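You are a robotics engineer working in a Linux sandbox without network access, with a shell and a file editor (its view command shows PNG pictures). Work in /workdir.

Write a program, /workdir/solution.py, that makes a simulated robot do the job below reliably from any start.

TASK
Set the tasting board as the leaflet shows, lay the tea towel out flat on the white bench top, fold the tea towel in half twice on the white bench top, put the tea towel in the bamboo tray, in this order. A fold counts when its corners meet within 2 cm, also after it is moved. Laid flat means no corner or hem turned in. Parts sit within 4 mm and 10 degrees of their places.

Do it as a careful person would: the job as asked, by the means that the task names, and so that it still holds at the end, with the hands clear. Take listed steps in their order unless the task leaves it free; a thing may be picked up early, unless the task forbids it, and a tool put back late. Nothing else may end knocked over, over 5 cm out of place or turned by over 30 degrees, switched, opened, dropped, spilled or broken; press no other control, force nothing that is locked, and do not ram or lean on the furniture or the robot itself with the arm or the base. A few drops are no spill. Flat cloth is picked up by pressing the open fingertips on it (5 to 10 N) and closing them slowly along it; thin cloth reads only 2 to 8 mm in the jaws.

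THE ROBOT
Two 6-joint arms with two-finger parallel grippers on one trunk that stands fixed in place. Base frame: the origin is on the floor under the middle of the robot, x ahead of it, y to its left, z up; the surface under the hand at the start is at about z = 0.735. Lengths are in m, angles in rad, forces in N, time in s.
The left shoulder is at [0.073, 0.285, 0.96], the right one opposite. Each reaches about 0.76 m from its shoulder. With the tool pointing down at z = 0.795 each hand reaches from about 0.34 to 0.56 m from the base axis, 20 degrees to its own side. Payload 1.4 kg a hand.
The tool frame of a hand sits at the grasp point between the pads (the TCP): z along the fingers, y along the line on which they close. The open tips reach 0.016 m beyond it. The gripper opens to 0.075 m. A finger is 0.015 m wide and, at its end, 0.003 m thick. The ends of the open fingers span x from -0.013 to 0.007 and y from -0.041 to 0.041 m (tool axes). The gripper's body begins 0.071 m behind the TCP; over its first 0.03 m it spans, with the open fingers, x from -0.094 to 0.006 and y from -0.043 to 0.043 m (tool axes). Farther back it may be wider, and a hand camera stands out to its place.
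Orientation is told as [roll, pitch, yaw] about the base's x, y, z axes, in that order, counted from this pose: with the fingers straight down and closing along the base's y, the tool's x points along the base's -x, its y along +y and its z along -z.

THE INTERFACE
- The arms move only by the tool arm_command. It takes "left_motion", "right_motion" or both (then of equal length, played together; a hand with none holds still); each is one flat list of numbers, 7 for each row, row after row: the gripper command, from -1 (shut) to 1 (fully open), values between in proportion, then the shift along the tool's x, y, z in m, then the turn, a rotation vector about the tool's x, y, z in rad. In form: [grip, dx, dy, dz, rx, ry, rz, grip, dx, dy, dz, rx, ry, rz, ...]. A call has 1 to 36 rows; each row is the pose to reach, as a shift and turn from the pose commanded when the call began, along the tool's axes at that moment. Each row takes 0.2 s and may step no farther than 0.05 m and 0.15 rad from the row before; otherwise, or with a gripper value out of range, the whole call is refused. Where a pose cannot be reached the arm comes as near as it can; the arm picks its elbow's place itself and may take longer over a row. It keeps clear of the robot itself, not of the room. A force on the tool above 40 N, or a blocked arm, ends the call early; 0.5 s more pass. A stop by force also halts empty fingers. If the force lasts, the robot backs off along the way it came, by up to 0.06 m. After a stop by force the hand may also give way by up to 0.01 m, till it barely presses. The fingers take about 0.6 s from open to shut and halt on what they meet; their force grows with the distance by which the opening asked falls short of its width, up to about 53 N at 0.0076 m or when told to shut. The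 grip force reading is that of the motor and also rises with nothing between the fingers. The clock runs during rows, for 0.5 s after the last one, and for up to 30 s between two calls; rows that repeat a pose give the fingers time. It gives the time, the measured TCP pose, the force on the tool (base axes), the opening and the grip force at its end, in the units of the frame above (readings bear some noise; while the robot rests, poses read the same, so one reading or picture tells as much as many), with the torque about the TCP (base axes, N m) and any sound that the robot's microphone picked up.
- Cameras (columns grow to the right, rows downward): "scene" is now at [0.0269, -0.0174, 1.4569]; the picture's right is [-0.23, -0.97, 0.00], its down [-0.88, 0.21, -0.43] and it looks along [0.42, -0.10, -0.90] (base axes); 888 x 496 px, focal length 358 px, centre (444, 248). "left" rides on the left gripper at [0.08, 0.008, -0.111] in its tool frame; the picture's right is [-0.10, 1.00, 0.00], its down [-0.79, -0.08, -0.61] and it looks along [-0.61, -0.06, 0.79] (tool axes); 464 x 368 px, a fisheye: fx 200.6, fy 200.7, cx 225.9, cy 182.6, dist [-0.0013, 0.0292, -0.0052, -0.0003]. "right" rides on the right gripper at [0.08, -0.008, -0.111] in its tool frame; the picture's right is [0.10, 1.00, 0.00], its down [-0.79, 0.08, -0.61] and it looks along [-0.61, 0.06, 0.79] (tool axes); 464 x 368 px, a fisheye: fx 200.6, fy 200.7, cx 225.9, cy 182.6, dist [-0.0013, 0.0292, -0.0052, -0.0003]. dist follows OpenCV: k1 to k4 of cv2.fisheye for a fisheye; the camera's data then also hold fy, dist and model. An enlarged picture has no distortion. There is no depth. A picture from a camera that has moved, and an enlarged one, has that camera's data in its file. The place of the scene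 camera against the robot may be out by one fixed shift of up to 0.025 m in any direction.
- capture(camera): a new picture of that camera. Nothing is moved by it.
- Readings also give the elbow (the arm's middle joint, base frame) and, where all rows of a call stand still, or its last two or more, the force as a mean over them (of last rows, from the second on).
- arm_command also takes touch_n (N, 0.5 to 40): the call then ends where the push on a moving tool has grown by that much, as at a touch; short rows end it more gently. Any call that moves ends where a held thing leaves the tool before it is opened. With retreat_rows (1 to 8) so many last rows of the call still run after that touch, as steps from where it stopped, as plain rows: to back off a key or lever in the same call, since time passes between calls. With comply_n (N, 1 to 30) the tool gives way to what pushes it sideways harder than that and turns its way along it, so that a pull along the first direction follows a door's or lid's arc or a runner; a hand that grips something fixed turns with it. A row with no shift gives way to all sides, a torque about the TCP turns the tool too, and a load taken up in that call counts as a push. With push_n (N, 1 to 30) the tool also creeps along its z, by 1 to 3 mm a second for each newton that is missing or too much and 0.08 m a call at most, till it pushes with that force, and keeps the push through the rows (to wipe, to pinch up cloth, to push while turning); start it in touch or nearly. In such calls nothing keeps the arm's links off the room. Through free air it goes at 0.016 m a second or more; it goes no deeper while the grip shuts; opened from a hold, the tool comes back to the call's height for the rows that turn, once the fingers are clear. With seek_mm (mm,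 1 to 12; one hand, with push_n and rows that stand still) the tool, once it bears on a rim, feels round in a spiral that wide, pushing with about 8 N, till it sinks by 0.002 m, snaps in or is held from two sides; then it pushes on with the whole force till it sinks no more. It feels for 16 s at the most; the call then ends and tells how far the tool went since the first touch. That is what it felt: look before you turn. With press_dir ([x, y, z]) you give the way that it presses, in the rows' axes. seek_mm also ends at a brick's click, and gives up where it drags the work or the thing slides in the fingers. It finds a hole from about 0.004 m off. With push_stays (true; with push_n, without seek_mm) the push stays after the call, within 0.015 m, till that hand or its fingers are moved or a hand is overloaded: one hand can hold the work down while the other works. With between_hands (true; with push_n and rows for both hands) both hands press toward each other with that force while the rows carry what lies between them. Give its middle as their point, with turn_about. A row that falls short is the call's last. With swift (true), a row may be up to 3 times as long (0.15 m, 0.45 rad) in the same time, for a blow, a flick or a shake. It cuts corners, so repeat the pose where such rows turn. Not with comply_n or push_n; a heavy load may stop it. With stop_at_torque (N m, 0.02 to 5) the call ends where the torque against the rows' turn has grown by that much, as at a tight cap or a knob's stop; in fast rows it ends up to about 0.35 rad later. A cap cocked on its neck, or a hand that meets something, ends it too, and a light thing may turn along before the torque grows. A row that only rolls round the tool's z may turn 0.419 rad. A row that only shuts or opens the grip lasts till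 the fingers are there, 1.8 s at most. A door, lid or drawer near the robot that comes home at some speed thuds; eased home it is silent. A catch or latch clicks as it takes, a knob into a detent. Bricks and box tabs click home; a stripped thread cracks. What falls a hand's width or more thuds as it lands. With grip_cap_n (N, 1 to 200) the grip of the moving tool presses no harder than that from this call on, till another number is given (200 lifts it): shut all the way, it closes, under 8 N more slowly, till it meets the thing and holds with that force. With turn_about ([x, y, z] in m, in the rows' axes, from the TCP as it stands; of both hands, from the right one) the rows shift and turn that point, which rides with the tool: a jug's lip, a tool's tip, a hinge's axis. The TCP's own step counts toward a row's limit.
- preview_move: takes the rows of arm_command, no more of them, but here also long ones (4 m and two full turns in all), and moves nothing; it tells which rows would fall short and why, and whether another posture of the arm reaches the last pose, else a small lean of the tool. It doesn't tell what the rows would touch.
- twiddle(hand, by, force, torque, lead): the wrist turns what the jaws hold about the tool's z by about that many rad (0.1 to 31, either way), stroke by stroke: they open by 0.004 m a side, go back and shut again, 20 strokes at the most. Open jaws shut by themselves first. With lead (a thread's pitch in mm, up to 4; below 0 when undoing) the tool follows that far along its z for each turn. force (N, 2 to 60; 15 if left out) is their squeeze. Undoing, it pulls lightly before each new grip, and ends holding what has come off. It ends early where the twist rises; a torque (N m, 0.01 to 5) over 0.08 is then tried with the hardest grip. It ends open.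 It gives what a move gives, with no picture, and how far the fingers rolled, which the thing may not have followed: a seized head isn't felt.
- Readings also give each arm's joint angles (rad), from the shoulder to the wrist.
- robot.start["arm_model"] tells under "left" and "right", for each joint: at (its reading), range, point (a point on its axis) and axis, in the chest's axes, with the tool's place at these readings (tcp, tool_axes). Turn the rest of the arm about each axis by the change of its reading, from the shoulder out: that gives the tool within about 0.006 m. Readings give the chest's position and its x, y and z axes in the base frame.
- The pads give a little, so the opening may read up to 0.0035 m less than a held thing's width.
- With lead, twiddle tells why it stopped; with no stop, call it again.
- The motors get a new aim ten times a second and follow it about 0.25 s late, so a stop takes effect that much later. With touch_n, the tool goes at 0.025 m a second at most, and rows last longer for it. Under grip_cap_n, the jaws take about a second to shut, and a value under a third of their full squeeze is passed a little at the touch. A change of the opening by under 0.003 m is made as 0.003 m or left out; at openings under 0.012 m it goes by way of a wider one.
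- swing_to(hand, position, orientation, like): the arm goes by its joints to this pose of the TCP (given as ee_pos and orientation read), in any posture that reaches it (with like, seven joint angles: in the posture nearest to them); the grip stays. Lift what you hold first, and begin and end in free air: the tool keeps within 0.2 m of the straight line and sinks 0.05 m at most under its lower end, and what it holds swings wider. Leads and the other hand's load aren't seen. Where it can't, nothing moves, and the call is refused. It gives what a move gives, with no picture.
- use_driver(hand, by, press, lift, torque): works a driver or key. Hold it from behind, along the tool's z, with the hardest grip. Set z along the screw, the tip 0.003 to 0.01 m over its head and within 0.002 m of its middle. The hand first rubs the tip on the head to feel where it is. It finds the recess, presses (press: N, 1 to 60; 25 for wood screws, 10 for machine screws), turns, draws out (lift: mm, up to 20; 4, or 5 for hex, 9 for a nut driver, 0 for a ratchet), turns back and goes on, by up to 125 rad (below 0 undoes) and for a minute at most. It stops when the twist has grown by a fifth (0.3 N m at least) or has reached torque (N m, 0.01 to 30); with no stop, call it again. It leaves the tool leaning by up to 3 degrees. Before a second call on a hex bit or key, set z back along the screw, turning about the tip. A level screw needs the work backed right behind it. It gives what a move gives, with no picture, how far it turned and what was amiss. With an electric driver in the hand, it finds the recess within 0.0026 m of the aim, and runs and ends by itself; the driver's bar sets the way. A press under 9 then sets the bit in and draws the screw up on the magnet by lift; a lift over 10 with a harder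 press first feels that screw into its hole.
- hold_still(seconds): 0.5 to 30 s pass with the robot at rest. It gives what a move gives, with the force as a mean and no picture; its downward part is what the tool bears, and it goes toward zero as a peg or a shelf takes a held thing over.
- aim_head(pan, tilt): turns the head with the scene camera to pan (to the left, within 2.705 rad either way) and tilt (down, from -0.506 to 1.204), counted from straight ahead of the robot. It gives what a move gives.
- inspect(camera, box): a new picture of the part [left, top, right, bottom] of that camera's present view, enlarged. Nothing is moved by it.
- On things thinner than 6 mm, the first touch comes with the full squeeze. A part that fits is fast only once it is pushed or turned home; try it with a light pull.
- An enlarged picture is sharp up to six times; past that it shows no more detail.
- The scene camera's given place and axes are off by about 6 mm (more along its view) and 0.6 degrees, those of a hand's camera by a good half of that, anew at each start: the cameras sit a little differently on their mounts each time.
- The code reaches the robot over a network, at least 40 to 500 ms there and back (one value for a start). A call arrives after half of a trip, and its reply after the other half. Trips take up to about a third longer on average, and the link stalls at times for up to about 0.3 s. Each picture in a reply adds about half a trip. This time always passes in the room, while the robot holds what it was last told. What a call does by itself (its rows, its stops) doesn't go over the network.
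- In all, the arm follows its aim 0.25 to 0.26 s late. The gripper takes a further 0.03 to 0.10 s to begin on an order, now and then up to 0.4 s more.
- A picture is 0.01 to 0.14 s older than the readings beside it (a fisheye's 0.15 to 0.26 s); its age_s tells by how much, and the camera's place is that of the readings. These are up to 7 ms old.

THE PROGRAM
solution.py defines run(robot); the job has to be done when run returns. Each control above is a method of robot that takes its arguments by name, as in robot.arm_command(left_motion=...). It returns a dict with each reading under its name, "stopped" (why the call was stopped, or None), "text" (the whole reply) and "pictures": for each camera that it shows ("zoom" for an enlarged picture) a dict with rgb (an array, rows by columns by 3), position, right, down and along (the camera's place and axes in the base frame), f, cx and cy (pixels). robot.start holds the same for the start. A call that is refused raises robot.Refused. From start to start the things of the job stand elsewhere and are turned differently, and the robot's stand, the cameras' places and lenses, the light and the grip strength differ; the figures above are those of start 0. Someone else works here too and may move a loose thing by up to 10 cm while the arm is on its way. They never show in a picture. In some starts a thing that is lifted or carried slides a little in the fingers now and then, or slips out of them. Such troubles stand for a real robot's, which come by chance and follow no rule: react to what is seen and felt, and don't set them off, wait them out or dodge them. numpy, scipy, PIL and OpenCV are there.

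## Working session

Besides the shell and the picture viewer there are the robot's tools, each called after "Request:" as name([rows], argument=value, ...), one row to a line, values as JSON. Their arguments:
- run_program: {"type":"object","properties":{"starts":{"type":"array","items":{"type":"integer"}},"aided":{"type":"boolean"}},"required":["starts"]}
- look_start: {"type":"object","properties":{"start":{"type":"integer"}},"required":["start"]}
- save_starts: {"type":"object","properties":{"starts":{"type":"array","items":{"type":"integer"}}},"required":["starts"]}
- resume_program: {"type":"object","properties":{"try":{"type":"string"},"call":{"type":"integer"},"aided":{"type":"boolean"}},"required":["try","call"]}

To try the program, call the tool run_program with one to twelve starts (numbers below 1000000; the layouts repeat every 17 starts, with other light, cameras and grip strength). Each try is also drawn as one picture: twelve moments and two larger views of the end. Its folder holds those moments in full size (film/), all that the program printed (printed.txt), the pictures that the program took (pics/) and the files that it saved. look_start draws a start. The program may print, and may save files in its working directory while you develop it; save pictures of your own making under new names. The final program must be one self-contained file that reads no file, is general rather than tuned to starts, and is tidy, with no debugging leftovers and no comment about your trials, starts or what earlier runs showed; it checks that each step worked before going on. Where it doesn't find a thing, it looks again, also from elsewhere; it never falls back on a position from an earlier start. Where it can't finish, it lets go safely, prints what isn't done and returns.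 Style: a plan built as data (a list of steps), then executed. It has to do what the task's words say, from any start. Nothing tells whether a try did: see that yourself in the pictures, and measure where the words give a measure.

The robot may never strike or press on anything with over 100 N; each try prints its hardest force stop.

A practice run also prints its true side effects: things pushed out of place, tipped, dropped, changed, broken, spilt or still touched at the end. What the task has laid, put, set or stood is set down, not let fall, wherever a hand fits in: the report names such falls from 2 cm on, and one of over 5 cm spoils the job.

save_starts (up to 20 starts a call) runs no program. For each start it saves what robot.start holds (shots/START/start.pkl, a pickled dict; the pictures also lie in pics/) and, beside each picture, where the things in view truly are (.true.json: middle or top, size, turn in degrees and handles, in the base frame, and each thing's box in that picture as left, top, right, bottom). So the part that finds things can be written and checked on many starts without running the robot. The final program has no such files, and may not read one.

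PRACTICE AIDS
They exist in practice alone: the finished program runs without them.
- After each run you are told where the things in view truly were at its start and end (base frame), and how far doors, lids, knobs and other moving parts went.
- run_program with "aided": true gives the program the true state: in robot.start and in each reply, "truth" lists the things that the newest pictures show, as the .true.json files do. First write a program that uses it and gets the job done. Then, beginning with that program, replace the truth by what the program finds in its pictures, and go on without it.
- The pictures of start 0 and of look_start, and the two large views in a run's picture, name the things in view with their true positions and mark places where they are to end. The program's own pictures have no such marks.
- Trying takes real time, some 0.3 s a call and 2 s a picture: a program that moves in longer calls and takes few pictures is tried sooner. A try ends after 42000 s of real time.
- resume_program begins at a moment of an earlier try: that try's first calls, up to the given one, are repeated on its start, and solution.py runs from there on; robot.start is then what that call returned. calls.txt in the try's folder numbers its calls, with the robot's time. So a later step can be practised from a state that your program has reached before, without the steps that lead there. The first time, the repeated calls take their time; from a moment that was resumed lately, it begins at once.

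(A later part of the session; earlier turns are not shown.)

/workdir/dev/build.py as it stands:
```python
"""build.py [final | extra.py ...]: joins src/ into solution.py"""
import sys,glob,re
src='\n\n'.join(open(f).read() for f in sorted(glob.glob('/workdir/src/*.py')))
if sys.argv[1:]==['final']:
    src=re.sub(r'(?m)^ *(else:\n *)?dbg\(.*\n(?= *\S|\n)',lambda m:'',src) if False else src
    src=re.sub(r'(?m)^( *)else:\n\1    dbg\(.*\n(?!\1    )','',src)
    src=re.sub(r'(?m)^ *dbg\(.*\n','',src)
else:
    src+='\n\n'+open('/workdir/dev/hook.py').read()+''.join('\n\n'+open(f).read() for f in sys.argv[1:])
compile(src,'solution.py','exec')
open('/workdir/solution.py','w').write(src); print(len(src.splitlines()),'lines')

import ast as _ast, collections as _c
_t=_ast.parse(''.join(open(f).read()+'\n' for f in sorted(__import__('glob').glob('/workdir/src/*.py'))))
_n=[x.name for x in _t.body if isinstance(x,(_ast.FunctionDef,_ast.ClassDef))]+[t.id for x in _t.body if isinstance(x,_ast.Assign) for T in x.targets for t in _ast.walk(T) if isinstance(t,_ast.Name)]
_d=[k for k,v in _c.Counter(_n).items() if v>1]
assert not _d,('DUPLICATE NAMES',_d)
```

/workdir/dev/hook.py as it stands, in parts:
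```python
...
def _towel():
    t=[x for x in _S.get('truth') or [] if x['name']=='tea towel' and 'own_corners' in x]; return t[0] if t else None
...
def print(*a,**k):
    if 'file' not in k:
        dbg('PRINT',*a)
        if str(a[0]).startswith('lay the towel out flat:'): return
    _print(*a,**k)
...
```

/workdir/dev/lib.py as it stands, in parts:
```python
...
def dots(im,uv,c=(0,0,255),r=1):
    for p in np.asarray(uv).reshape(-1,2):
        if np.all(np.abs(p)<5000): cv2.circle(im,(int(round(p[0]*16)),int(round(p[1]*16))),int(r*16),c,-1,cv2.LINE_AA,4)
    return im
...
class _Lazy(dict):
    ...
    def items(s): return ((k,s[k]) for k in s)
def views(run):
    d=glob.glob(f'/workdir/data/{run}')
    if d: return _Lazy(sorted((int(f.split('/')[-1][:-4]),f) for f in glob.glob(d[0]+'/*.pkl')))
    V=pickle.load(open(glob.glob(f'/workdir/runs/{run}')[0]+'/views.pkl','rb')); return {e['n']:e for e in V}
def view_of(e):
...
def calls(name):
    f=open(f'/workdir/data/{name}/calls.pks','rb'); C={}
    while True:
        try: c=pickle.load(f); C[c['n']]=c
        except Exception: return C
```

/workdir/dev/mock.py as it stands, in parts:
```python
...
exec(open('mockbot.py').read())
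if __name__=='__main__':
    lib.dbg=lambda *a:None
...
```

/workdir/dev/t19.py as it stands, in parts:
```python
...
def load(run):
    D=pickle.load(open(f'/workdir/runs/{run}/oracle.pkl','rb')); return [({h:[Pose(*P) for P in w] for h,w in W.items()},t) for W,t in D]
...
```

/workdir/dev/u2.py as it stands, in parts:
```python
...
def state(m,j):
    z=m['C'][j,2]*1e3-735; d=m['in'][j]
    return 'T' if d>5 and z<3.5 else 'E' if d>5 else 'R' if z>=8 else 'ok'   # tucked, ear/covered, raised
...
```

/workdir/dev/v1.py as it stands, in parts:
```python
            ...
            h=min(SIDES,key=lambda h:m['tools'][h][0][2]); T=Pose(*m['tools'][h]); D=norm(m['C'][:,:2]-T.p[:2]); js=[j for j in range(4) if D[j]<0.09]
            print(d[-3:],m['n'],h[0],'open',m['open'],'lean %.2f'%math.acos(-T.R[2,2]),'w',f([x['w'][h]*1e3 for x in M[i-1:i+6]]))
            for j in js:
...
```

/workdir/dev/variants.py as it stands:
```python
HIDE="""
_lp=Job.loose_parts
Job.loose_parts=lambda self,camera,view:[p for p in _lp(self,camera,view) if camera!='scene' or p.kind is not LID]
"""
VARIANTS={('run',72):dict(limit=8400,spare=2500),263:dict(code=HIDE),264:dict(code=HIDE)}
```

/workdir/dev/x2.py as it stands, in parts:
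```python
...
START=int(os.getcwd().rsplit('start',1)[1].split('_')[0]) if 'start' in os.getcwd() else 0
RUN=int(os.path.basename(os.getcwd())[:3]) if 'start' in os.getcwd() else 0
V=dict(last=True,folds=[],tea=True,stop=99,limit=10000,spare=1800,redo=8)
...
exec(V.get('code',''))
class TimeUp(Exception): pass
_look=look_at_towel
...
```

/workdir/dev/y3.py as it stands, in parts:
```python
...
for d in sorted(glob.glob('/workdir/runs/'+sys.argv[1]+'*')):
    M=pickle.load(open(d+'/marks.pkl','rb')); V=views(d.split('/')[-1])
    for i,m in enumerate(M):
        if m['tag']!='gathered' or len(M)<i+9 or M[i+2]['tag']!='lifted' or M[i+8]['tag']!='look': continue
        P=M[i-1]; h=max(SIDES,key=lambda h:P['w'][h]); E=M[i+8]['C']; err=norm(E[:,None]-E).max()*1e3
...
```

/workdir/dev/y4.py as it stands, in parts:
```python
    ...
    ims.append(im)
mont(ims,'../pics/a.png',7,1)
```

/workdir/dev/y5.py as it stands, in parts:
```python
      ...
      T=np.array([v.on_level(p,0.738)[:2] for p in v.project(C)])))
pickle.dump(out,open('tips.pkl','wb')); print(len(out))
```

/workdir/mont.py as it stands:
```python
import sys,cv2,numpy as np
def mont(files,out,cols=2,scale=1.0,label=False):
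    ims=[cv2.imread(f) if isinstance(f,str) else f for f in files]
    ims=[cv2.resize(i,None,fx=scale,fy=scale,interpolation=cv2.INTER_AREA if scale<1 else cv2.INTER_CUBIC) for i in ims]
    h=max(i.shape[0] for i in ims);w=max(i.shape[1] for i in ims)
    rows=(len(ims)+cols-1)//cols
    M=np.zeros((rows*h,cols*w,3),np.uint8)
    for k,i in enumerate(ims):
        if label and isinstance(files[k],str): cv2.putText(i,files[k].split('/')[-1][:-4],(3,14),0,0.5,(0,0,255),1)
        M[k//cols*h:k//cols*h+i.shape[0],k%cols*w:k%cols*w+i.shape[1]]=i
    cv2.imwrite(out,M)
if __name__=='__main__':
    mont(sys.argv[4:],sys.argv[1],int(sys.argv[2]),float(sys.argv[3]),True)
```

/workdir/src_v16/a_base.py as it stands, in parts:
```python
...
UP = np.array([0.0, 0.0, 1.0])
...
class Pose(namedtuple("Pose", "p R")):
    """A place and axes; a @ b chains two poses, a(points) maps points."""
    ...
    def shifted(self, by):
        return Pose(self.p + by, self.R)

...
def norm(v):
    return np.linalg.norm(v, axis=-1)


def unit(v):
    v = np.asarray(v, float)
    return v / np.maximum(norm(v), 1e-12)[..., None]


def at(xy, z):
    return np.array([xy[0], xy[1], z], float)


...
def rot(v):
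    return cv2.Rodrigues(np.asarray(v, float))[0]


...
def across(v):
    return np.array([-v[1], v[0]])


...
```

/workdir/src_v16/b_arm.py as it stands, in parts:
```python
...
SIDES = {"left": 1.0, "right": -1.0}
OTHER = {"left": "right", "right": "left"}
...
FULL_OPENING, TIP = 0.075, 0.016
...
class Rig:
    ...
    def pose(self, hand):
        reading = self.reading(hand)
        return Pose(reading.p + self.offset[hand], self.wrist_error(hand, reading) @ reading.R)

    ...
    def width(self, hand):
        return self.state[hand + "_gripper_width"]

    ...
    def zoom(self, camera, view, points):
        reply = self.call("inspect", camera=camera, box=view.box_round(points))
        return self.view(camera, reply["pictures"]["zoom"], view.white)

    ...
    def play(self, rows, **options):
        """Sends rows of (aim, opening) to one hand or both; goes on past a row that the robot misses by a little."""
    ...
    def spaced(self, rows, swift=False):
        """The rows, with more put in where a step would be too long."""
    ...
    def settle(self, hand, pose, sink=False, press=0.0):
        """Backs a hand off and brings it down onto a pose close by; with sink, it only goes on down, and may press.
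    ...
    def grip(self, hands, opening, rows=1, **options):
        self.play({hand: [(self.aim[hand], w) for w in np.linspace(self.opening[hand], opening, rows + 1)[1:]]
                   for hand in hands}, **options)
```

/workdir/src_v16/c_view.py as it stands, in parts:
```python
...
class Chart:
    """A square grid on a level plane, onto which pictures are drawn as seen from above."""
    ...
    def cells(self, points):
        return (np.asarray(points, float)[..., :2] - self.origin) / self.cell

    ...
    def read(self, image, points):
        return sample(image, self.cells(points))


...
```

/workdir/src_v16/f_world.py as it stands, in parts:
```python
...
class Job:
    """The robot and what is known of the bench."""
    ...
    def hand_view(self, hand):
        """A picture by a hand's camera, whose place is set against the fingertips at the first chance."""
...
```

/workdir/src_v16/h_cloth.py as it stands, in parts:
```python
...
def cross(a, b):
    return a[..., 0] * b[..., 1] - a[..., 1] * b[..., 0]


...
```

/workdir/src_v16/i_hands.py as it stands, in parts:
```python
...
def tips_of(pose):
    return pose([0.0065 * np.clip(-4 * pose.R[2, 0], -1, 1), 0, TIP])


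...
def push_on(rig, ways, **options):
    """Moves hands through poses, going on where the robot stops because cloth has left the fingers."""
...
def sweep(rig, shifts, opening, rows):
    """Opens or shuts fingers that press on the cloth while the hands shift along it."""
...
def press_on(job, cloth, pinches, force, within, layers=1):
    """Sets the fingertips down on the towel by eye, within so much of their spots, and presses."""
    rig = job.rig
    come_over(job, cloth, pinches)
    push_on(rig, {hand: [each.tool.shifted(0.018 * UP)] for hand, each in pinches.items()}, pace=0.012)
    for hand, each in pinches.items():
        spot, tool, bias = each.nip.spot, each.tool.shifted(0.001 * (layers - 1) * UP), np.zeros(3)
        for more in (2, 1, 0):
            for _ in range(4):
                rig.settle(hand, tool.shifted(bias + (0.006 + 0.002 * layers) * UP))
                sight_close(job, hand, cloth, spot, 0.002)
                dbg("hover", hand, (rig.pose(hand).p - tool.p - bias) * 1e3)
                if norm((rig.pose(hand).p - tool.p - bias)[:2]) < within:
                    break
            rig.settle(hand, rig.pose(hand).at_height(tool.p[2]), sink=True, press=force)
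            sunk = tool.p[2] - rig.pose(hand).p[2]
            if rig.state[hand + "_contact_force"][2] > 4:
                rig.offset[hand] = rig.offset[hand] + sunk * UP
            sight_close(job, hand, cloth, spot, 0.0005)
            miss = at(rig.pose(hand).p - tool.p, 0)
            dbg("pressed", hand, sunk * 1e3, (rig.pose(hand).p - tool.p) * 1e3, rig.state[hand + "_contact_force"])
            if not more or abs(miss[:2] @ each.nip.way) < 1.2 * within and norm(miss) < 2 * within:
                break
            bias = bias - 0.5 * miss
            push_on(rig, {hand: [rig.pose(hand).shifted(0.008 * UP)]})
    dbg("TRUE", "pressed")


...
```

```bash
cd /workdir/dev; cat > y6.py <<'E'
from lib import *
D=pickle.load(open('tips.pkl','rb'))
def tips(o,k=3,lim=2.45):
    line=o['line']; back,ahead=(unit(np.roll(line,j,0)-line) for j in(k,-k))
    ang=np.arctan2(cross(ahead,back),np.sum(ahead*back,1))%(2*np.pi)
    ok=(ang==ndimage.minimum_filter1d(ang,5,mode='wrap'))&(ang<lim)&(norm(line-o['q'][0])<0.06)
    t=o['top'][np.argmin(norm(o['top']-o['q'][0]))]; t=t+0.004*unit(o['q'][0]-o['q'][2])
    return np.concatenate([line[ok],[t]])
if __name__=='__main__':
  for o in D:
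    T=tips(o); o['e']=norm(T[:,None]-T).max()*1e3; o['old']=norm(o['top']-o['q'][0]).min()*1e3
  sel=[o for o in D if o['step'][:3] in('put','che') and not (o['name']=='072/270' and o['n'] in range(730,830))]
  for o in sorted(sel,key=lambda o:o['d']): print(o['name'],o['n'],o['step'][:3],'d %d d2 %d est %d old %d box %d'%(round(o['d']),round(o['d2']),round(o['e']),o['old'],o['box'].max()*1e3),end=' | ' if sorted(sel,key=lambda o:o['d']).index(o)%2==0 else '\n') if 0 else None
  for i,o in enumerate(sorted(sel,key=lambda o:o['d'])): print(o['name'],'%4d'%o['n'],o['step'][:3],'d %2d d2 %2d est %2d old %2d box %d'%(round(o['d']),round(o['d2']),round(o['e']),o['old'],o['box'].max()*1e3),end=' | ' if i%2==0 else '\n')
E
sed -i '/if 0 else None/d' y6.py; python3 y6.py
```

```text
064/240  842 che d  8 d2  6 est  0 old  4 box 158 | 064/245 2914 che d  9 d2  5 est  0 old  9 box 158
072/262 1308 che d  9 d2  9 est  6 old 11 box 154 | 068/250  169 che d 10 d2 10 est  0 old  7 box 157
064/244 2847 che d 11 d2  8 est 10 old 14 box 156 | 064/249 2305 che d 11 d2  6 est 11 old 19 box 155
064/244 2822 put d 12 d2  9 est  8 old 14 box 154 | 072/270 2634 che d 13 d2 11 est 18 old 10 box 156
072/264 2059 che d 14 d2 11 est  9 old 15 box 159 | 064/249 2280 put d 14 d2 10 est 10 old 16 box 155
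072/267 2213 che d 15 d2 14 est  2 old  8 box 170 | 072/266 1832 che d 17 d2 16 est 22 old 23 box 161
072/264 1314 che d 17 d2 15 est  9 old 19 box 155 | 064/243 2383 put d 18 d2 16 est 12 old 18 box 156
064/241 2062 put d 18 d2 16 est 19 old 27 box 160 | 072/270 1241 che d 18 d2 17 est 17 old 14 box 156
064/244  657 che d 20 d2 20 est  4 old  5 box 161 | 064/241  786 put d 20 d2 20 est  5 old 19 box 155
064/248 1075 che d 20 d2 15 est 21 old 27 box 155 | 072/271 1531 che d 20 d2 20 est 20 old 10 box 154
064/248 1092 che d 21 d2 14 est 20 old 23 box 155 | 066/250  681 che d 21 d2 21 est 20 old 21 box 155
064/248 1049 put d 21 d2 17 est 18 old 24 box 154 | 064/249 3512 put d 22 d2 22 est 22 old 20 box 160
072/264 2978 che d 22 d2 21 est 20 old 17 box 160 | 064/241 3170 put d 23 d2 14 est 25 old 31 box 163
064/249 3537 che d 24 d2 23 est 41 old 22 box 160 | 064/241 2087 che d 24 d2 23 est 26 old 35 box 167
072/267 1232 che d 24 d2 24 est 25 old 15 box 156 | 064/241  811 che d 24 d2 23 est 21 old 26 box 159
064/244 1893 che d 25 d2 15 est 10 old 14 box 155 | 072/270 1216 put d 26 d2 26 est 13 old 13 box 157
064/244 1868 put d 27 d2 14 est 28 old 31 box 153 | 064/249 1567 put d 29 d2 18 est 19 old 28 box 154
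064/240  817 put d 29 d2 29 est  3 old  3 box 158 | 064/244  632 put d 30 d2 30 est  0 old  8 box 160
064/249 2804 put d 32 d2 28 est 32 old 36 box 171 | 064/243 1342 put d 32 d2 31 est 16 old 11 box 165
064/248 1835 put d 32 d2 27 est 28 old 30 box 159 | 064/243 1317 put d 33 d2 32 est 17 old 13 box 164
064/243 2409 che d 33 d2 33 est 31 old 33 box 162 | 066/256  923 che d 33 d2 33 est 22 old 31 box 162
064/245 2889 put d 34 d2 32 est  2 old  6 box 157 | 064/248 1861 che d 36 d2 31 est 28 old 43 box 166
064/249 1592 che d 36 d2 30 est 31 old 41 box 158 | 072/262  811 che d 38 d2 37 est 33 old 39 box 166
064/248 1880 che d 38 d2 34 est 31 old 41 box 167 | 064/244 1293 put d 39 d2 33 est 29 old 28 box 166
064/244 1318 che d 41 d2 36 est 41 old 31 box 169 | 064/247  674 put d 47 d2 47 est 45 old 30 box 170
064/243 1368 che d 57 d2 57 est  1 old  5 box 163 | 
```

```bash
cd /workdir/dev; cat > y7.py <<'E'
from y6 import *
ims=[]; S=240
sel=[o for o in D if o['name'][:3]=='072' and not (o['name']=='072/270' and o['n'] in range(700,900))]
keep=[o for o,nx in zip(sel,sel[1:]+[None]) if o['step'][:3]=='tur' and (nx is None or nx['step'][:3]!='tur' or nx['name']!=o['name'])]
keep+=[o for o in D if (o['name'],o['n']) in [('064/240',817),('064/244',632),('064/245',2889),('064/243',1342),('064/244',1893),('064/241',786),('072/270',2634),('072/266',1832),('064/249',3537),('072/270',1216),('064/244',657),('064/249',1567)]]
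for o in sorted(keep,key=lambda o:o['d']):
    T=tips(o); e=norm(T[:,None]-T).max()*1e3; ch=Chart(o['mid'],0.06,0.0005,0.738)
    im=np.clip(o['rgb'].astype(np.float32)[...,::-1].clip(0)**0.8*310,0,255).astype(np.uint8).copy()
    dots(im,ch.cells(T),(255,0,0),2); dots(im,ch.cells(o['T']),(0,0,255),1.5)
    cv2.putText(im,'%s %d: %d/%d e%d'%(o['name'][-3:],o['n'],o['d'],o['d2'],e),(20,125),0,.5,(0,0,255),1); ims.append(im)
mont(ims,'../pics/a.png',7,1)
E
python3 y7.py
```

```text
(no output)
```

View /workdir/pics/a.png

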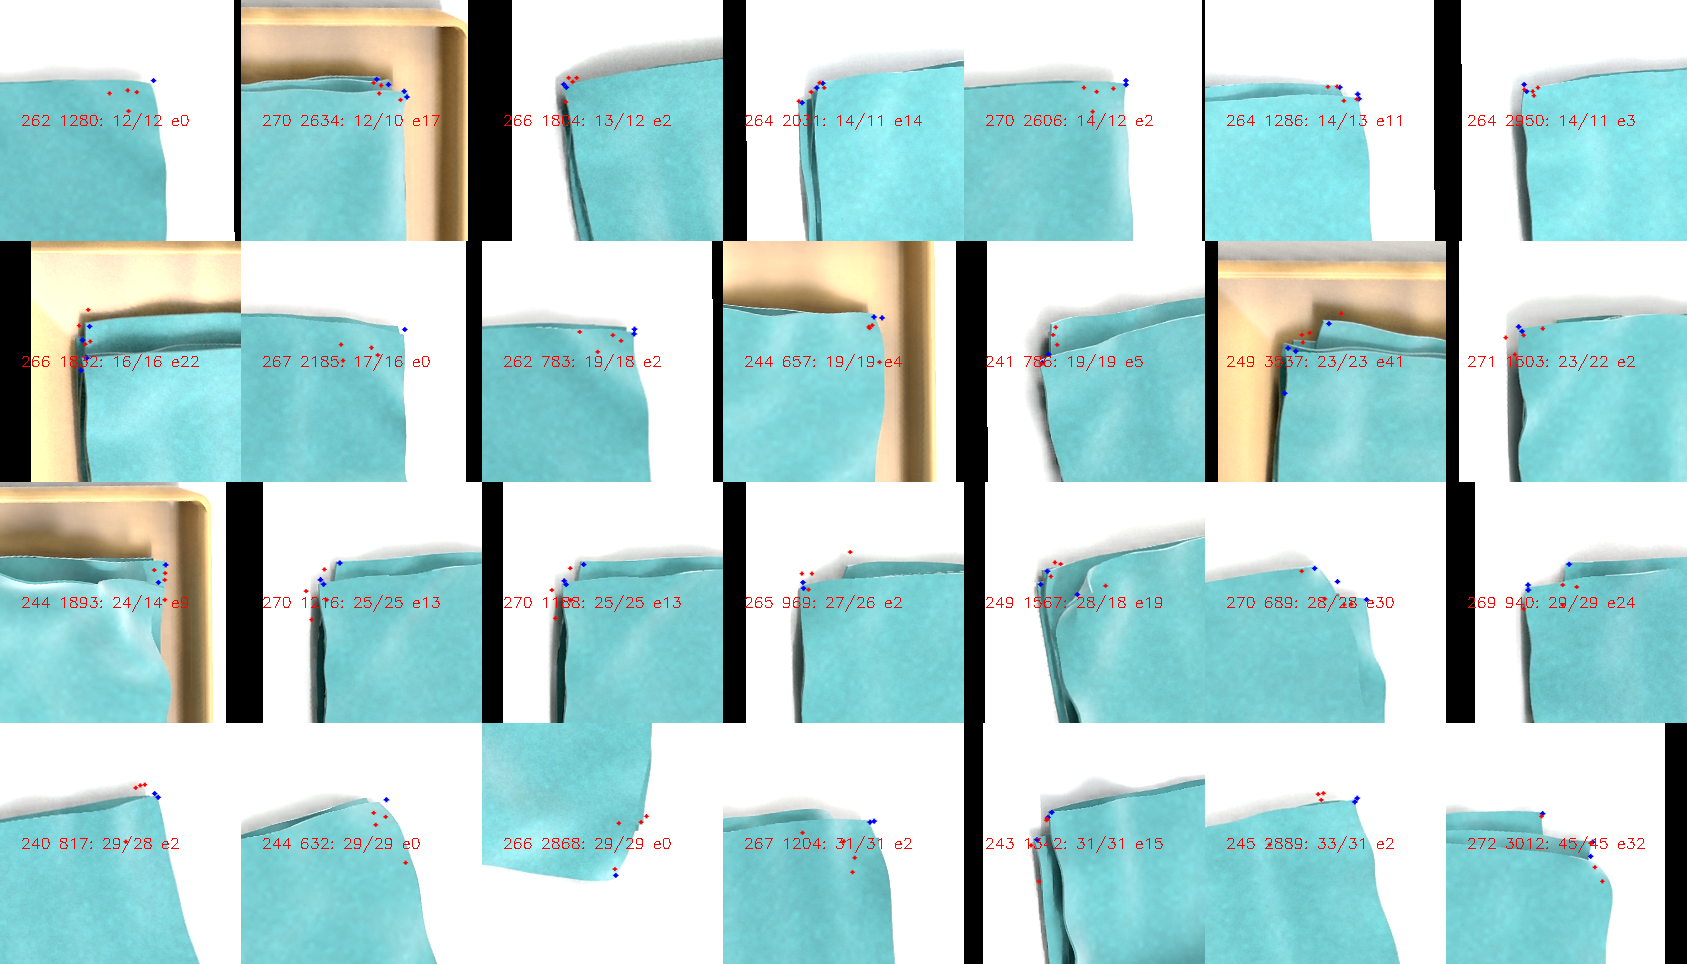

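```bash
cd /workdir; sed -n 95,304p src/b_arm.py
```

```text
    Poses are as the scene camera has the room; readings and aims are as the robot has them."""

    def __init__(self, robot):
        self.robot = robot
        self.state = dict(robot.start)
        self.aim = {hand: self.reading(hand) for hand in SIDES}
        self.opening = {hand: self.width(hand) for hand in SIDES}
        self.drag = {hand: np.zeros(6) for hand in SIDES}
        self.offset = {hand: np.zeros(3) for hand in SIDES}
        self.twist = {hand: np.zeros(3) for hand in SIDES}
        self.friction = {hand: JOINT_DRAG for hand in SIDES}
        self.unsure = set()  # the hands whose aims the robot may have changed
        self.camera_shift = {camera: np.zeros(3) for camera in ("scene", *SIDES)}

    def call(self, tool, **arguments):
        try:
            reply = getattr(self.robot, tool)(**arguments)
        except self.robot.Refused as refusal:
            raise Trouble(f"{tool} was refused: {refusal}") from None
        self.state.update(reply)
        return reply

    def reading(self, hand):
        turn = Rotation.from_euler("xyz", self.state[hand + "_orientation"]).as_matrix()
        return Pose(np.array(self.state[hand + "_ee_pos"], float), turn @ TOOL_DOWN)

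    def wrist_error(self, hand, reading):
        return rot(self.twist[hand] @ wrist_axes(hand, reading))

    def pose(self, hand):
        reading = self.reading(hand)
        return Pose(reading.p + self.offset[hand], self.wrist_error(hand, reading) @ reading.R)

    def as_read(self, hand, pose):
        reading = pose
        for _ in range(2):
            reading = Pose(pose.p - self.offset[hand], self.wrist_error(hand, reading).T @ pose.R)
        return reading

    def slack(self, hand, pose):
        pose = self.as_read(hand, pose)
        return min(slack(hand, pose), (body_gap(hand, pose) - 0.012) / 0.015)

    def gap(self, poses, balls):
        """The room that the arms leave each other in these poses, truly and as the robot has them."""
        return min(arms_gap(poses, balls), arms_gap({hand: self.as_read(hand, poses[hand]) for hand in SIDES}, balls))

    def can_go(self, routes):
        """Whether the robot would take the hands through these poses together."""
        legs, motions = max(map(len, routes.values())), {}
        for hand, way in routes.items():
            poses = [way[min(leg, len(way) - 1)] for leg in np.unique(np.linspace(0, legs - 1, 36).round().astype(int))]
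            turn, rows = np.zeros(3), []
            for step in (self.aim[hand].inverse() @ self.as_read(hand, pose) for pose in poses):
                short = rotvec(step.R)
                turn = min(short, short - 2 * np.pi * unit(short), key=lambda each: norm(each - turn))
                rows += [0.0, *step.p, *turn]
            motions[hand + "_motion"] = floats(rows)
        try:
            text = self.robot.preview_move(**motions)["text"]
            dbg("PREVIEW", text[:300] if "fall short" in text else "ok")
            return "fall short" not in text
        except self.robot.Refused:
            return True

    def width(self, hand):
        return self.state[hand + "_gripper_width"]

    def elbow_up(self, hand):
        """Whether the arm stands in the posture that the moves here reckon with."""
        angles = np.delete(self.state[hand + "_joint angles"], 2)
        return np.abs(angles - joints_for(hand, self.reading(hand))).max() < 0.15

    def lead(self, hand):
        return joints_for(hand, self.aim[hand]) - joints_for(hand, self.reading(hand))

    def view(self, camera, picture, white=None):
        view = View(picture, white, self.camera_shift[camera])
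        if camera in SIDES:
            view.pose = self.pose(camera) @ self.reading(camera).inverse() @ view.pose
        return view

    def look(self, camera):
        if camera in SIDES:
            self.call("hold_still", seconds=0.5)
        return self.view(camera, self.call("capture", camera=camera)["pictures"][camera])

    def zoom(self, camera, view, points):
        reply = self.call("inspect", camera=camera, box=view.box_round(points))
        return self.view(camera, reply["pictures"]["zoom"], view.white)

    def shift_camera(self, camera, views, by):
        """Corrects a camera's given place, for these views and from now on."""
        self.camera_shift[camera] = self.camera_shift[camera] + views[0].pose.R.T @ by
        for view in views:
            view.pose = view.pose.shifted(by)

    def register(self, hand, views, seen, known):
        """Corrects a hand's pose and its camera's views so that a thing seen by it is where it is known to be."""
        change = known @ seen.inverse()
        tool, reading = change @ self.pose(hand), self.reading(hand)
        self.offset[hand] = tool.p - reading.p
        self.twist[hand] = np.linalg.solve(wrist_axes(hand, reading).T, rotvec(tool.R @ reading.R.T))
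        for view in views:
            view.pose = change @ view.pose

    def swing(self, hand, pose):
        pose = self.as_read(hand, pose)
        angles = Rotation.from_matrix(pose.R @ TOOL_DOWN).as_euler("xyz")
        like = np.insert(joints_for(hand, pose), 2, 0.0)
        reply = self.call("swing_to", hand=hand, position=floats(pose.p), orientation=floats(angles), like=floats(like))
        self.aim[hand] = self.reading(hand) if reply["stopped"] else pose
        self.drag[hand] = np.clip(self.lead(hand), -JOINT_DRAG, JOINT_DRAG)
        if reply["stopped"]:
            raise Stopped(reply["stopped"])
        self.unsure.discard(hand)

    def play(self, rows, **options):
        """Sends rows of (aim, opening) to one hand or both; goes on past a row that the robot misses by a little."""
        shortfalls = 0
        while any(rows.values()):
            motions = {}
            for hand in rows:
                steps = [(self.aim[hand].inverse() @ aim, opening) for aim, opening in rows[hand][:36]]
                motions[hand + "_motion"] = floats(
                    v for step, opening in steps
                    for v in (np.clip(2 * opening / FULL_OPENING - 1, -1, 1), *step.p, *rotvec(step.R)))
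            reply = self.call("arm_command", **motions, **options)
            short = {hand: (int(row), float(by), float(angle or 0)) for hand, row, by, angle in FALLS_SHORT.findall(reply["text"])}
            count, shortfalls = min([len(steps)] + [row for row, _, _ in short.values()]), shortfalls + bool(short)
            failure = reply["stopped"] or next((f"the {hand} hand's way is out of reach" for hand, (_, by, angle) in short.items()
                                                if by > 0.012 or angle > 0.12 or shortfalls > 8), None)
            for hand in rows:
                before = rows[hand][count - 2][0] if count > 1 else self.aim[hand]
                aim, self.opening[hand] = rows[hand][count - 1]
                if hand in short:
                    aim = aim.toward(before, min(short[hand][1] / max(norm(aim.p - before.p), 1e-4), 1.0))
                self.aim[hand] = self.reading(hand) if failure else aim
            if failure or short:
                self.unsure.update(rows)
            if failure:
                raise Stopped(failure)
            rows = self.spaced({hand: each[count:] for hand, each in rows.items()}, options.get("swift", False))

    def move(self, routes, opening=None, pace=0.03, turn=0.11, press=0.0, then_press=0.0):
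        """Takes hands from where they are through poses; they may press down all the way, or at its end.

        The pace, in m a row, may be given for each leg."""
        legs = range(max(map(len, routes.values())))
        paces = np.broadcast_to(pace, len(legs))
        routes = {hand: [self.reading(hand)] + [self.as_read(hand, way[min(leg, len(way) - 1)]) for leg in legs]
                  for hand, way in routes.items()}
        counts = [max(rows_between(*way[leg:leg + 2], paces[leg], turn) for way in routes.values()) for leg in legs]
        rows = {}
        for hand, way in routes.items():
            poses = [way[leg].toward(way[leg + 1], (k + 1) / counts[leg]) for leg in legs for k in range(counts[leg])]
            q, drag, aims = joints_for(hand, way[0]), self.drag[hand], []
            for pose in poses:
                last, q = q, joints_for(hand, pose)
                drag = np.clip(drag + 8 * (q - last), -JOINT_DRAG, JOINT_DRAG)
                aims.append(self.ahead(hand, pose, drag + wind_up(hand, q, -press * UP) if press else drag))
            if then_press:
                aims.append(self.ahead(hand, poses[-1], drag + wind_up(hand, q, -then_press * UP)))
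            self.drag[hand] = drag
            goal = self.opening[hand] if opening is None else opening
            rows[hand] = list(zip(aims, np.linspace(self.opening[hand], goal, len(aims) + 1)[1:]))
        swift = bool(paces.max() > 0.05)
        self.play(self.spaced(rows, swift), **({"swift": True} if swift else {}))

    @staticmethod
    def ahead(hand, pose, lead):
        """The aim that lies ahead of a pose by these joint angles."""
        q = joints_for(hand, pose)
        return arm_at(hand, q + lead)[0] @ (arm_at(hand, q)[0].inverse() @ pose)

    def spaced(self, rows, swift=False):
        """The rows, with more put in where a step would be too long."""
        result, last = {hand: [] for hand in rows}, {hand: self.aim[hand] for hand in rows}
        longest = np.array([0.049, 0.148]) * (3 if swift else 1)
        for row in zip(*rows.values()):
            count = max(rows_between(last[hand], aim, *longest) for hand, (aim, _) in zip(rows, row))
            for hand, (aim, opening) in zip(rows, row):
                result[hand] += [(last[hand].toward(aim, (k + 1) / count), opening) for k in range(count)]
                last[hand] = aim
        return result

    def settle(self, hand, pose, sink=False, press=0.0):
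        """Backs a hand off and brings it down onto a pose close by; with sink, it only goes on down, and may press.

        Each joint turns the same way every time, so that its friction and play repeat."""
        pose = self.as_read(hand, pose)
        rise = joints_for(hand, pose.shifted(0.007 * UP)) - joints_for(hand, pose)
        way = np.where(rise < -1e-5, -1.0, 1.0)
        lead, back = -way * self.friction[hand], rise + 0.006 * way
        if sink:
            aims = [self.ahead(hand, self.reading(hand).toward(pose, share), lead) for share in (0.25, 0.5, 0.75, 1)]
            if press:
                aims.append(self.ahead(hand, pose, lead + wind_up(hand, joints_for(hand, pose), -press * UP)))
        else:
            leads = [back + 1.5 * way * JOINT_DRAG] * 2 + [lead + share * back for share in (1, 0.6, 0.3, 0)]
            aims = [self.ahead(hand, pose, each) for each in leads]
        self.play(self.spaced({hand: [(aim, self.opening[hand]) for aim in aims]}))
        self.drag[hand] = -way * JOINT_DRAG
        if not sink:
            felt = np.clip(-way * self.lead(hand), -0.03, 0.045)
            self.friction[hand] = 0.35 * self.friction[hand] + 0.65 * felt

    def grip(self, hands, opening, rows=1, **options):
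        self.play({hand: [(self.aim[hand], w) for w in np.linspace(self.opening[hand], opening, rows + 1)[1:]]
                   for hand in hands}, **options)
```

```bash
cd /workdir/dev; cat > y8.py <<'E'
from lib import *
for d in sorted(glob.glob('/workdir/runs/'+sys.argv[1]+'*')):
    M=pickle.load(open(d+'/marks.pkl','rb')); K=calls(d.split('/')[-1])
    for i,m in enumerate(M):
        if m['tag']!='gathered' or len(M)<i+9 or M[i+2]['tag']!='lifted' or M[i+8]['tag']!='look': continue
        P=M[i-1]; h=max(SIDES,key=lambda h:P['w'][h]); E=M[i+8]['C']; err=norm(E[:,None]-E).max()*1e3
        ns=[n for n in K if P['n']-3<=n<=M[i+1]['n']][-4:]; z0=K[ns[0]]['st'][h+'_ee_pos']; T=Pose(*P['tools'][h]); u=T.R[:,1]*np.sign(T.R[0,1])
        print(d[-3:],'%4d'%m['n'],'%2d'%err,'lean %.2f'%math.acos(-T.R[2,2]),*['| r%d w%.0f u%.1f z%.1f F%.0f,%.0f'%(len(K[n]['k'].get(h+'_motion',[]))/7,K[n]['st'][h+'_gripper_width']*1e3,(np.subtract(K[n]['st'][h+'_ee_pos'],z0)@u)*1e3,(K[n]['st'][h+'_ee_pos'][2]-z0[2])*1e3,K[n]['st'][h+'_contact_force']@u,K[n]['st'][h+'_contact_force'][2]) for n in ns[:3]])
E
python3 y8.py 072 | sort -k3,3n
```

```text
262 1189 12 lean 0.79 | r6 w72 u0.0 z0.0 F1,11 | r12 w16 u-1.4 z-0.6 F1,12 | r2 w5 u-0.3 z2.1 F-1,3
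264 2874 12 lean 0.79 | r5 w72 u0.0 z0.0 F-0,10 | r12 w16 u-1.0 z-0.1 F-1,10 | r2 w4 u-0.4 z2.2 F1,3
266 1734 14 lean 0.79 | r5 w73 u0.0 z0.0 F-4,12 | r12 w17 u1.5 z-0.1 F-2,11 | r2 w5 u2.1 z3.0 F1,2
270 2534 15 lean 0.79 | r5 w73 u0.0 z0.0 F-1,12 | r12 w17 u0.2 z-0.4 F-1,12 | r1 w4 u1.0 z1.4 F1,3
264 1214 16 lean 0.80 | r6 w73 u0.0 z0.0 F-1,12 | r12 w16 u1.4 z-0.8 F-2,12 | r2 w4 u2.6 z1.4 F0,1
267 2113 16 lean 0.79 | r6 w71 u0.0 z0.0 F-1,10 | r12 w17 u-0.4 z-0.4 F-0,10 | r2 w5 u-0.5 z2.3 F-1,1
262  699 19 lean 0.79 | r12 w16 u0.0 z0.0 F-1,0 | r2 w16 u-1.8 z-5.3 F-2,13 | r2 w4 u-1.2 z-2.7 F1,4
264 1959 20 lean 0.79 | r6 w73 u0.0 z0.0 F-0,10 | r12 w17 u-1.0 z0.0 F-1,10 | r2 w4 u-0.5 z2.7 F1,2
269  868 23 lean 0.79 | r5 w73 u0.0 z0.0 F-1,11 | r12 w17 u0.0 z-0.4 F-1,12 | r2 w4 u1.3 z1.7 F1,2
271 1433 23 lean 0.79 | r5 w73 u0.0 z0.0 F-2,11 | r12 w17 u0.1 z-0.3 F0,11 | r2 w5 u0.4 z1.8 F4,2
273 2496 24 lean 0.79 | r6 w71 u0.0 z0.0 F-2,13 | r12 w18 u2.0 z-0.2 F-1,10 | r2 w4 u4.1 z3.2 F-0,2
266 2807 27 lean 0.80 | r6 w72 u0.0 z0.0 F2,12 | r12 w17 u-2.0 z-0.2 F-2,11 | r2 w4 u-1.5 z1.6 F-1,2
270 1098 27 lean 0.49 | r5 w71 u0.0 z0.0 F-3,12 | r12 w17 u0.2 z0.2 F0,11 | r2 w4 u1.0 z2.4 F-0,3
265  897 29 lean 0.71 | r6 w72 u0.0 z0.0 F-0,11 | r12 w16 u-0.4 z-0.8 F-1,11 | r1 w4 u2.6 z1.3 F-1,2
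270  635 30 lean 0.71 | r5 w71 u0.0 z0.0 F-1,11 | r12 w17 u1.3 z0.2 F-0,12 | r2 w4 u2.0 z2.7 F-2,4
267 1128 31 lean 0.80 | r6 w72 u0.0 z0.0 F-0,12 | r12 w18 u-0.5 z0.1 F-3,11 | r2 w4 u0.1 z2.8 F1,2
272 2942 51 lean 0.80 | r6 w71 u0.0 z0.0 F-2,12 | r12 w16 u-1.3 z0.1 F1,11 | r2 w4 u1.6 z3.7 F-1,2
266 1055 59 lean 0.79 | r6 w73 u0.0 z0.0 F-3,11 | r12 w17 u1.1 z-0.4 F-1,11 | r2 w4 u2.2 z2.7 F0,2
```

```bash
cd /workdir/dev; cat x3.py; for a in 270:635 262:699 265:897 269:868; do s=${a%:*}; n=${a#*:}; awk -v n=$n '$1>=n-8 && $1<=n+14' ../runs/072_start$s/dbg.txt | grep "TRUE" | cut -c1-30 | tr '\n' ';'; echo; done; sed -n 640,672p ../runs/072_start270/calls.txt | cut -c1-100; head -3 ../runs/072_start270/calls.txt; ls -la --time-style=full-iso ../runs/06[5-9]*/solution.py ../runs/06[5-9]*/film.png ../runs/070*/film.png | cut -c30-; sed -n 444,445p ../runs/066_start250/calls.txt
```

```text
exec(open('/workdir/dev/x2.py').read().split('def main(robot)')[0])
_nips=crease_nips
def crease_nips(fold,ends):
    N=_nips(fold,ends)
    if fold.layers==2:
        N={h:[n._replace(spot=n.spot+o*n.way*np.sign(n.way[0])) for n in each] for (h,each),o in zip(N.items(),V.get('off',(0,0)))}
    return N
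if 'code' in V: exec(V['code'])
def main(robot):
    job=Job(robot); dbg('V',START,V)
    job.survey(); loose=job.loose; job.loose_parts=lambda c,view:loose
    for hand in SIDES: tune(job,hand)
    job.place=choose_place(job); job.park()
    t=_towel(); C=np.array(t['own_corners'])[:,:2]; first=V['first']
    if first>8:
        c=_look(job,2); out=unit(c.middle-C.mean(0)); b=c.box(); ax=unit(np.roll(b,-1,0)-b)
        ways=sorted(ax,key=lambda a:-a@out)
        job.folds=[ways[0]] if first<=12 else sorted(ways[:2],key=lambda a:a@V['last'])
        job.curled_end=-np.sign(job.folds[0][1]) if first==12 else 1.0
    for number in V['steps']:
        step=PLAN[number]; dbg('STEP',step.name)
        ok=carry_out(job,step); report(job,step.action.__name__,ok)
        if not ok: break
 630  833.6 TRUE pressed 0.5 0; 635  840.5 TRUE gathered [0, ; 637  842.8 TRUE shut 0.42 0.7; 638  843.8 TRUE lifted 0.42 0; 643  848.7 TRUE hung [0, 0] 0; 645  853.7 TRUE ready 0.07 0.; 646  856.5 TRUE laid [[0.49, ; 648  858.8 TRUE opened 0.26 0; 649  860.4 TRUE out 0.28 0.77;
 693 1020.7 TRUE pressed 0.5 0; 699 1035.8 TRUE gathered [0, ; 701 1039.2 TRUE shut 0.43 0.7; 702 1040.4 TRUE lifted 0.43 0; 707 1045.9 TRUE hung [0, 0] 0; 709 1051.3 TRUE ready 0.1 0.9; 710 1054.3 TRUE laid [[0.49, ; 712 1057.5 TRUE opened 0.25 0; 713 1059.2 TRUE out 0.27 0.75;
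 892 1428.2 TRUE pressed 0.51 ; 897 1442.7 TRUE gathered [0, ; 899 1446.0 TRUE shut 0.41 0.7; 900 1447.3 TRUE lifted 0.41 0; 905 1453.1 TRUE hung [0, 0] 0; 907 1459.1 TRUE ready 0.09 0.; 908 1462.5 TRUE laid [[0.53, ; 910 1465.3 TRUE opened 0.25 0; 911 1467.1 TRUE out 0.27 0.75;
 863 1157.0 TRUE pressed 0.5 0; 868 1163.4 TRUE gathered [0, ; 870 1166.3 TRUE shut 0.41 0.7; 871 1167.5 TRUE lifted 0.41 0; 876 1172.3 TRUE hung [0, 0] 0; 878 1176.9 TRUE ready 0.09 0.; 879 1179.8 TRUE laid [[0.49, ; 881 1182.2 TRUE opened 0.26 0; 882 1183.8 TRUE out 0.27 0.76;
640 833.6 s arm_command
641 833.7 s inspect
642 838.0 s arm_command
643 839.2 s hold_still
644 839.3 s capture
645 840.5 s hold_still
646 840.6 s capture
647 841.8 s arm_command
648 842.8 s arm_command
649 843.8 s arm_command
650 846.3 s arm_command
651 847.4 s hold_still
652 847.5 s capture
653 848.7 s hold_still
654 848.9 s capture
655 852.1 s arm_command
656 853.7 s hold_still
657 856.5 s arm_command
658 857.6 s arm_command
659 858.8 s arm_command
660 860.4 s arm_command
661 862.3 s arm_command
662 869.4 s arm_command
663 869.5 s capture
664 869.8 s inspect
665 870.2 s inspect
666 870.4 s capture
667 870.7 s inspect
668 871.1 s inspect
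669 871.4 s preview_move
670 877.5 s arm_command
671 878.9 s arm_command
672 880.1 s hold_still
1 1.1 s aim_head
2 5.8 s arm_command
3 5.9 s capture
307 1970-01-01 00:00:00.000000000 +0000 ../runs/065_start238/film.png
101 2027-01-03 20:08:13.843465589 +0000 ../runs/065_start238/solution.py
266 1970-01-01 00:00:00.000000000 +0000 ../runs/065_start241/film.png
101 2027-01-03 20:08:13.983182743 +0000 ../runs/065_start241/solution.py
552 1970-01-01 00:00:00.000000000 +0000 ../runs/065_start243/film.png
101 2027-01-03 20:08:13.155426074 +0000 ../runs/065_start243/solution.py
321 1970-01-01 00:00:00.000000000 +0000 ../runs/065_start244/film.png
101 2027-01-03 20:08:08.446825143 +0000 ../runs/065_start244/solution.py
245 1970-01-01 00:00:00.000000000 +0000 ../runs/065_start247/film.png
101 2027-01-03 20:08:13.853035091 +0000 ../runs/065_start247/solution.py
075 1970-01-01 00:00:00.000000000 +0000 ../runs/065_start249/film.png
101 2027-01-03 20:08:13.194373671 +0000 ../runs/065_start249/solution.py
558 1970-01-01 00:00:00.000000000 +0000 ../runs/066_start250/film.png
675 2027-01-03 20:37:30.560409419 +0000 ../runs/066_start250/solution.py
851 1970-01-01 00:00:00.000000000 +0000 ../runs/066_start251/film.png
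675 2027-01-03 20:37:30.953746361 +0000 ../runs/066_start251/solution.py
142 1970-01-01 00:00:00.000000000 +0000 ../runs/066_start252/film.png
675 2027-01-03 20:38:05.990686884 +0000 ../runs/066_start252/solution.py
926 1970-01-01 00:00:00.000000000 +0000 ../runs/066_start253/film.png
675 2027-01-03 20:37:31.182963560 +0000 ../runs/066_start253/solution.py
524 1970-01-01 00:00:00.000000000 +0000 ../runs/066_start254/film.png
675 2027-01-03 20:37:31.059580673 +0000 ../runs/066_start254/solution.py
087 1970-01-01 00:00:00.000000000 +0000 ../runs/066_start255/film.png
675 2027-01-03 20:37:30.560409419 +0000 ../runs/066_start255/solution.py
576 1970-01-01 00:00:00.000000000 +0000 ../runs/066_start256/film.png
675 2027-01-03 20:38:03.828399058 +0000 ../runs/066_start256/solution.py
479 1970-01-01 00:00:00.000000000 +0000 ../runs/066_start257/film.png
675 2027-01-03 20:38:05.918049605 +0000 ../runs/066_start257/solution.py
751 1970-01-01 00:00:00.000000000 +0000 ../runs/066_start258/film.png
675 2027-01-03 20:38:03.068898852 +0000 ../runs/066_start258/solution.py
256 1970-01-01 00:00:00.000000000 +0000 ../runs/066_start259/film.png
675 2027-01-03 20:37:30.951429083 +0000 ../runs/066_start259/solution.py
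346 1970-01-01 00:00:00.000000000 +0000 ../runs/066_start260/film.png
675 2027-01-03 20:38:05.117899822 +0000 ../runs/066_start260/solution.py
366 1970-01-01 00:00:00.000000000 +0000 ../runs/066_start261/film.png
675 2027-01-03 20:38:03.824130302 +0000 ../runs/066_start261/solution.py
354 1970-01-01 00:00:00.000000000 +0000 ../runs/067_start250/film.png
278 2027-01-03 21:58:37.689049897 +0000 ../runs/067_start250/solution.py
743 1970-01-01 00:00:00.000000000 +0000 ../runs/068_start250/film.png
390 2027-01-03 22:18:43.030193911 +0000 ../runs/068_start250/solution.py
560 1970-01-01 00:00:00.000000000 +0000 ../runs/069_start250/film.png
390 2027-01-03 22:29:14.057131781 +0000 ../runs/069_start250/solution.py
036 1970-01-01 00:00:00.000000000 +0000 ../runs/070_start250/film.png
444 531.1 s arm_command
445 531.2 s capture
```

```bash
cd /workdir/dev; cat > x7.py <<'E'
exec(open('/workdir/dev/x2.py').read().split('class TimeUp')[0])
def load_calls(name):
    f=open(f'/workdir/data/{name}/calls.pks','rb'); C={}
    while True:
        try: c=_pickle.load(f); C[c['n']]=c
        except Exception: return C
def replay(rig,K,n):
    before=K[max(k for k in K if k<n)]['aim']; k=dict(K[n]['k']); rows={}
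    for h in SIDES:
        if h+'_motion' in k:
            R=np.reshape(k.pop(h+'_motion'),(-1,7)); rows[h]=[(Pose(*before[h])@Pose(r[1:4],rot(r[4:])),(r[0]+1)/2*FULL_OPENING) for r in R]
    try: rig.play(rig.spaced(rows,k.get('swift',False)),**k)
    except Stopped as s: print('stop',n,str(s)[:60])
def main(robot):
    job=Job(robot); rig=job.rig; name=V.get('src','072')+'_start%d'%START; K=load_calls(name); M=_pickle.load(open(f'/workdir/runs/{name}/marks.pkl','rb'))
    i=min((i for i,m in enumerate(M) if m['tag']=='gathered'),key=lambda i:abs(K[max(k for k in K if k<=M[i-1]['n'])]['st']['clock']-rig.state['clock']))
    P=M[i-1]; last=K[max(k for k in K if k<=P['n'])]; h=max(SIDES,key=lambda h:P['w'][h]); job.tuned=set(SIDES)
    for k in SIDES: rig.aim[k]=Pose(*last['aim'][k]); rig.opening[k]=0.073 if k==h else 0.043
    T={k:tips_of(Pose(*P['tools'][k])) for k in SIDES}; v=unit((T[h]-T[OTHER[h]])[:2]); u=across(v)*np.sign(across(v)[0])
    o=np.argsort(P['C'][:,:2]@u); o=list(o[:2][np.argsort(-P['C'][o[:2],2])])+list(o[2:][np.argsort(P['C'][o[2:],2])])
    f=lambda v:','.join('%d'%round(x) for x in v); out=[]; z0={k:rig.pose(k).p for k in SIDES}
    def note(tag,pic=False):
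        if pic:
            w=job.hand_view(h); rig.zoom(h,w,tips_of(rig.pose(h))+0.012*UP+0.035*np.concatenate([np.eye(3),-np.eye(3)]))
        C=np.array(_towel()['own_corners']); out.append('%s %s w%.1f,%.1f z%.1f'%(tag,f((C[o,:2]-P['C'][o,:2])@u*1e3*[1,1,-1,-1]),rig.width(h)*1e3,rig.width(OTHER[h])*1e3,(rig.pose(h).p-z0[h])[2]*1e3))
    if 'off' in V or 'open' in V or 'ins' in V:
        goal=rig.pose(h).shifted(at(V.get('off',0)*1e-3*u-V.get('ins',0)*1e-3*v,0)); push_on(rig,{h:[rig.pose(h).shifted(0.012*UP)]}); rig.grip([h],V.get('open',73)*1e-3)
        for _ in range(2): rig.settle(h,goal.shifted(0.01*UP))
        rig.settle(h,goal,sink=True,press=10.0); out.append('moved %.1f'%((rig.pose(h).p-z0[h])[:2]@u*1e3))
    if 'do' in V: exec(V['do'],{**globals(),**locals()})
    else:
        sweep(rig,{k:np.zeros(2) for k in SIDES},V['g']*1e-3,12); note('gath',True)
        push_on(rig,{k:[rig.pose(k).shifted(V.get('lift',0)*1e-3*UP)] for k in SIDES}); note('eased',True)
        rig.grip(SIDES,0.0,rows=V.get('rows',6)); rig.grip(SIDES,0.0,rows=2,grip_cap_n=200); note('shut',True)
    for n in K:
        if M[i+1]['n']<n<=M[i+7]['n']: replay(rig,K,n)
    E=np.array(_towel()['own_corners'])[o]; L=M[i+5]; v2=unit((L['tools'][h][0]-L['tools'][OTHER[h]][0])[:2]); u2=across(v2)*np.sign(across(v2)[0]); e=(E-E.mean(0))*1e3
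    print({k:x for k,x in VARIANTS[('run',RUN)].items() if k!='do'},' | '.join(out),'| t',f(e[:,:2]@(u2-v2)/1.414),'r',f(e[:,:2]@(u2+v2)/1.414),'z',f(E[:,2]*1e3-735),'=> %d'%(norm(E[:,None]-E).max()*1e3))
E
cat > variants.py <<'E'
VARIANTS={('run',73):dict(g=28),('run',74):dict(g=36,lift=1),('run',75):dict(g=22,lift=3)}
E
python3 build.py x7.py; grep -n "1428.[0-9] s\|1020.[0-9] s" ../runs/072_start26[25]/calls.txt; awk '$1>=880 && $1<=899' ../runs/072_start265/dbg.txt | cut -c1-200
```

```text
3128 lines
../runs/072_start262/calls.txt:705:705 1020.7 s arm_command
../runs/072_start262/calls.txt:706:706 1020.9 s inspect
../runs/072_start262/calls.txt:943:943 1428.8 s arm_command
../runs/072_start265/calls.txt:674:674 1020.8 s arm_command
../runs/072_start265/calls.txt:910:910 1428.2 s arm_command
../runs/072_start265/calls.txt:911:911 1428.7 s inspect
 882 1415.4 tip seen left [-0.5  4.   0. ] 0.9574 [-2.241 -1.99  -2.993]
 882 1415.4 hover left [-0.653  3.817 10.045]
 884 1418.0 tip seen left [0.5 0.  0. ] 0.9612 [-1.741 -1.99  -2.993]
 884 1418.0 hover left [0.047 0.217 9.545]
 886 1420.5 tip seen left [ 0.5 -0.5  0. ] 0.9524 [-1.241 -2.49  -1.337]
 886 1420.5 pressed left 1.6551 [-0.253  0.517  0.   ] [0.7, -0.1, 12.4]
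 888 1423.1 tip seen right [-3.5 -3.5  0. ] 0.9582 [-0.883 -2.776  6.676]
 888 1423.1 hover right [-1.876 -4.239  9.112]
 890 1425.7 tip seen right [ 0.5 -0.   0. ] 0.9627 [-0.384 -2.776  6.676]
 890 1425.7 hover right [ 0.424 -0.739 10.012]
 892 1428.2 tip seen right [-0.5  1.   0. ] 0.9548 [-0.883 -1.776  8.064]
 892 1428.2 pressed right 1.3881 [-1.076 -2.339  0.   ] [-0.1, -0.7, 10.8]
 892 1428.2 TRUE pressed 0.51 0.745 [[528, -1, 736], [241, -2, 736], [244, -6, 738], [531, -2, 736]] ('l', [383, 129, 737], 42.8) ('r', [387, 13, 737], 72.0)
 897 1442.7 TRUE gathered [0, 0] 0.43 0.764 [[496, -17, 736], [272, -16, 736], [276, -19, 738], [498, -18, 737]] ('l', [384, 128, 737], 17.1) ('r', [387, 16, 736], 16.5)
 899 1446.0 TRUE shut 0.41 0.767 [[493, -20, 736], [277, -13, 736], [281, -15, 738], [493, -22, 737]] ('l', [385, 126, 739], 5.3) ('r', [389, 20, 738], 3.9)
```

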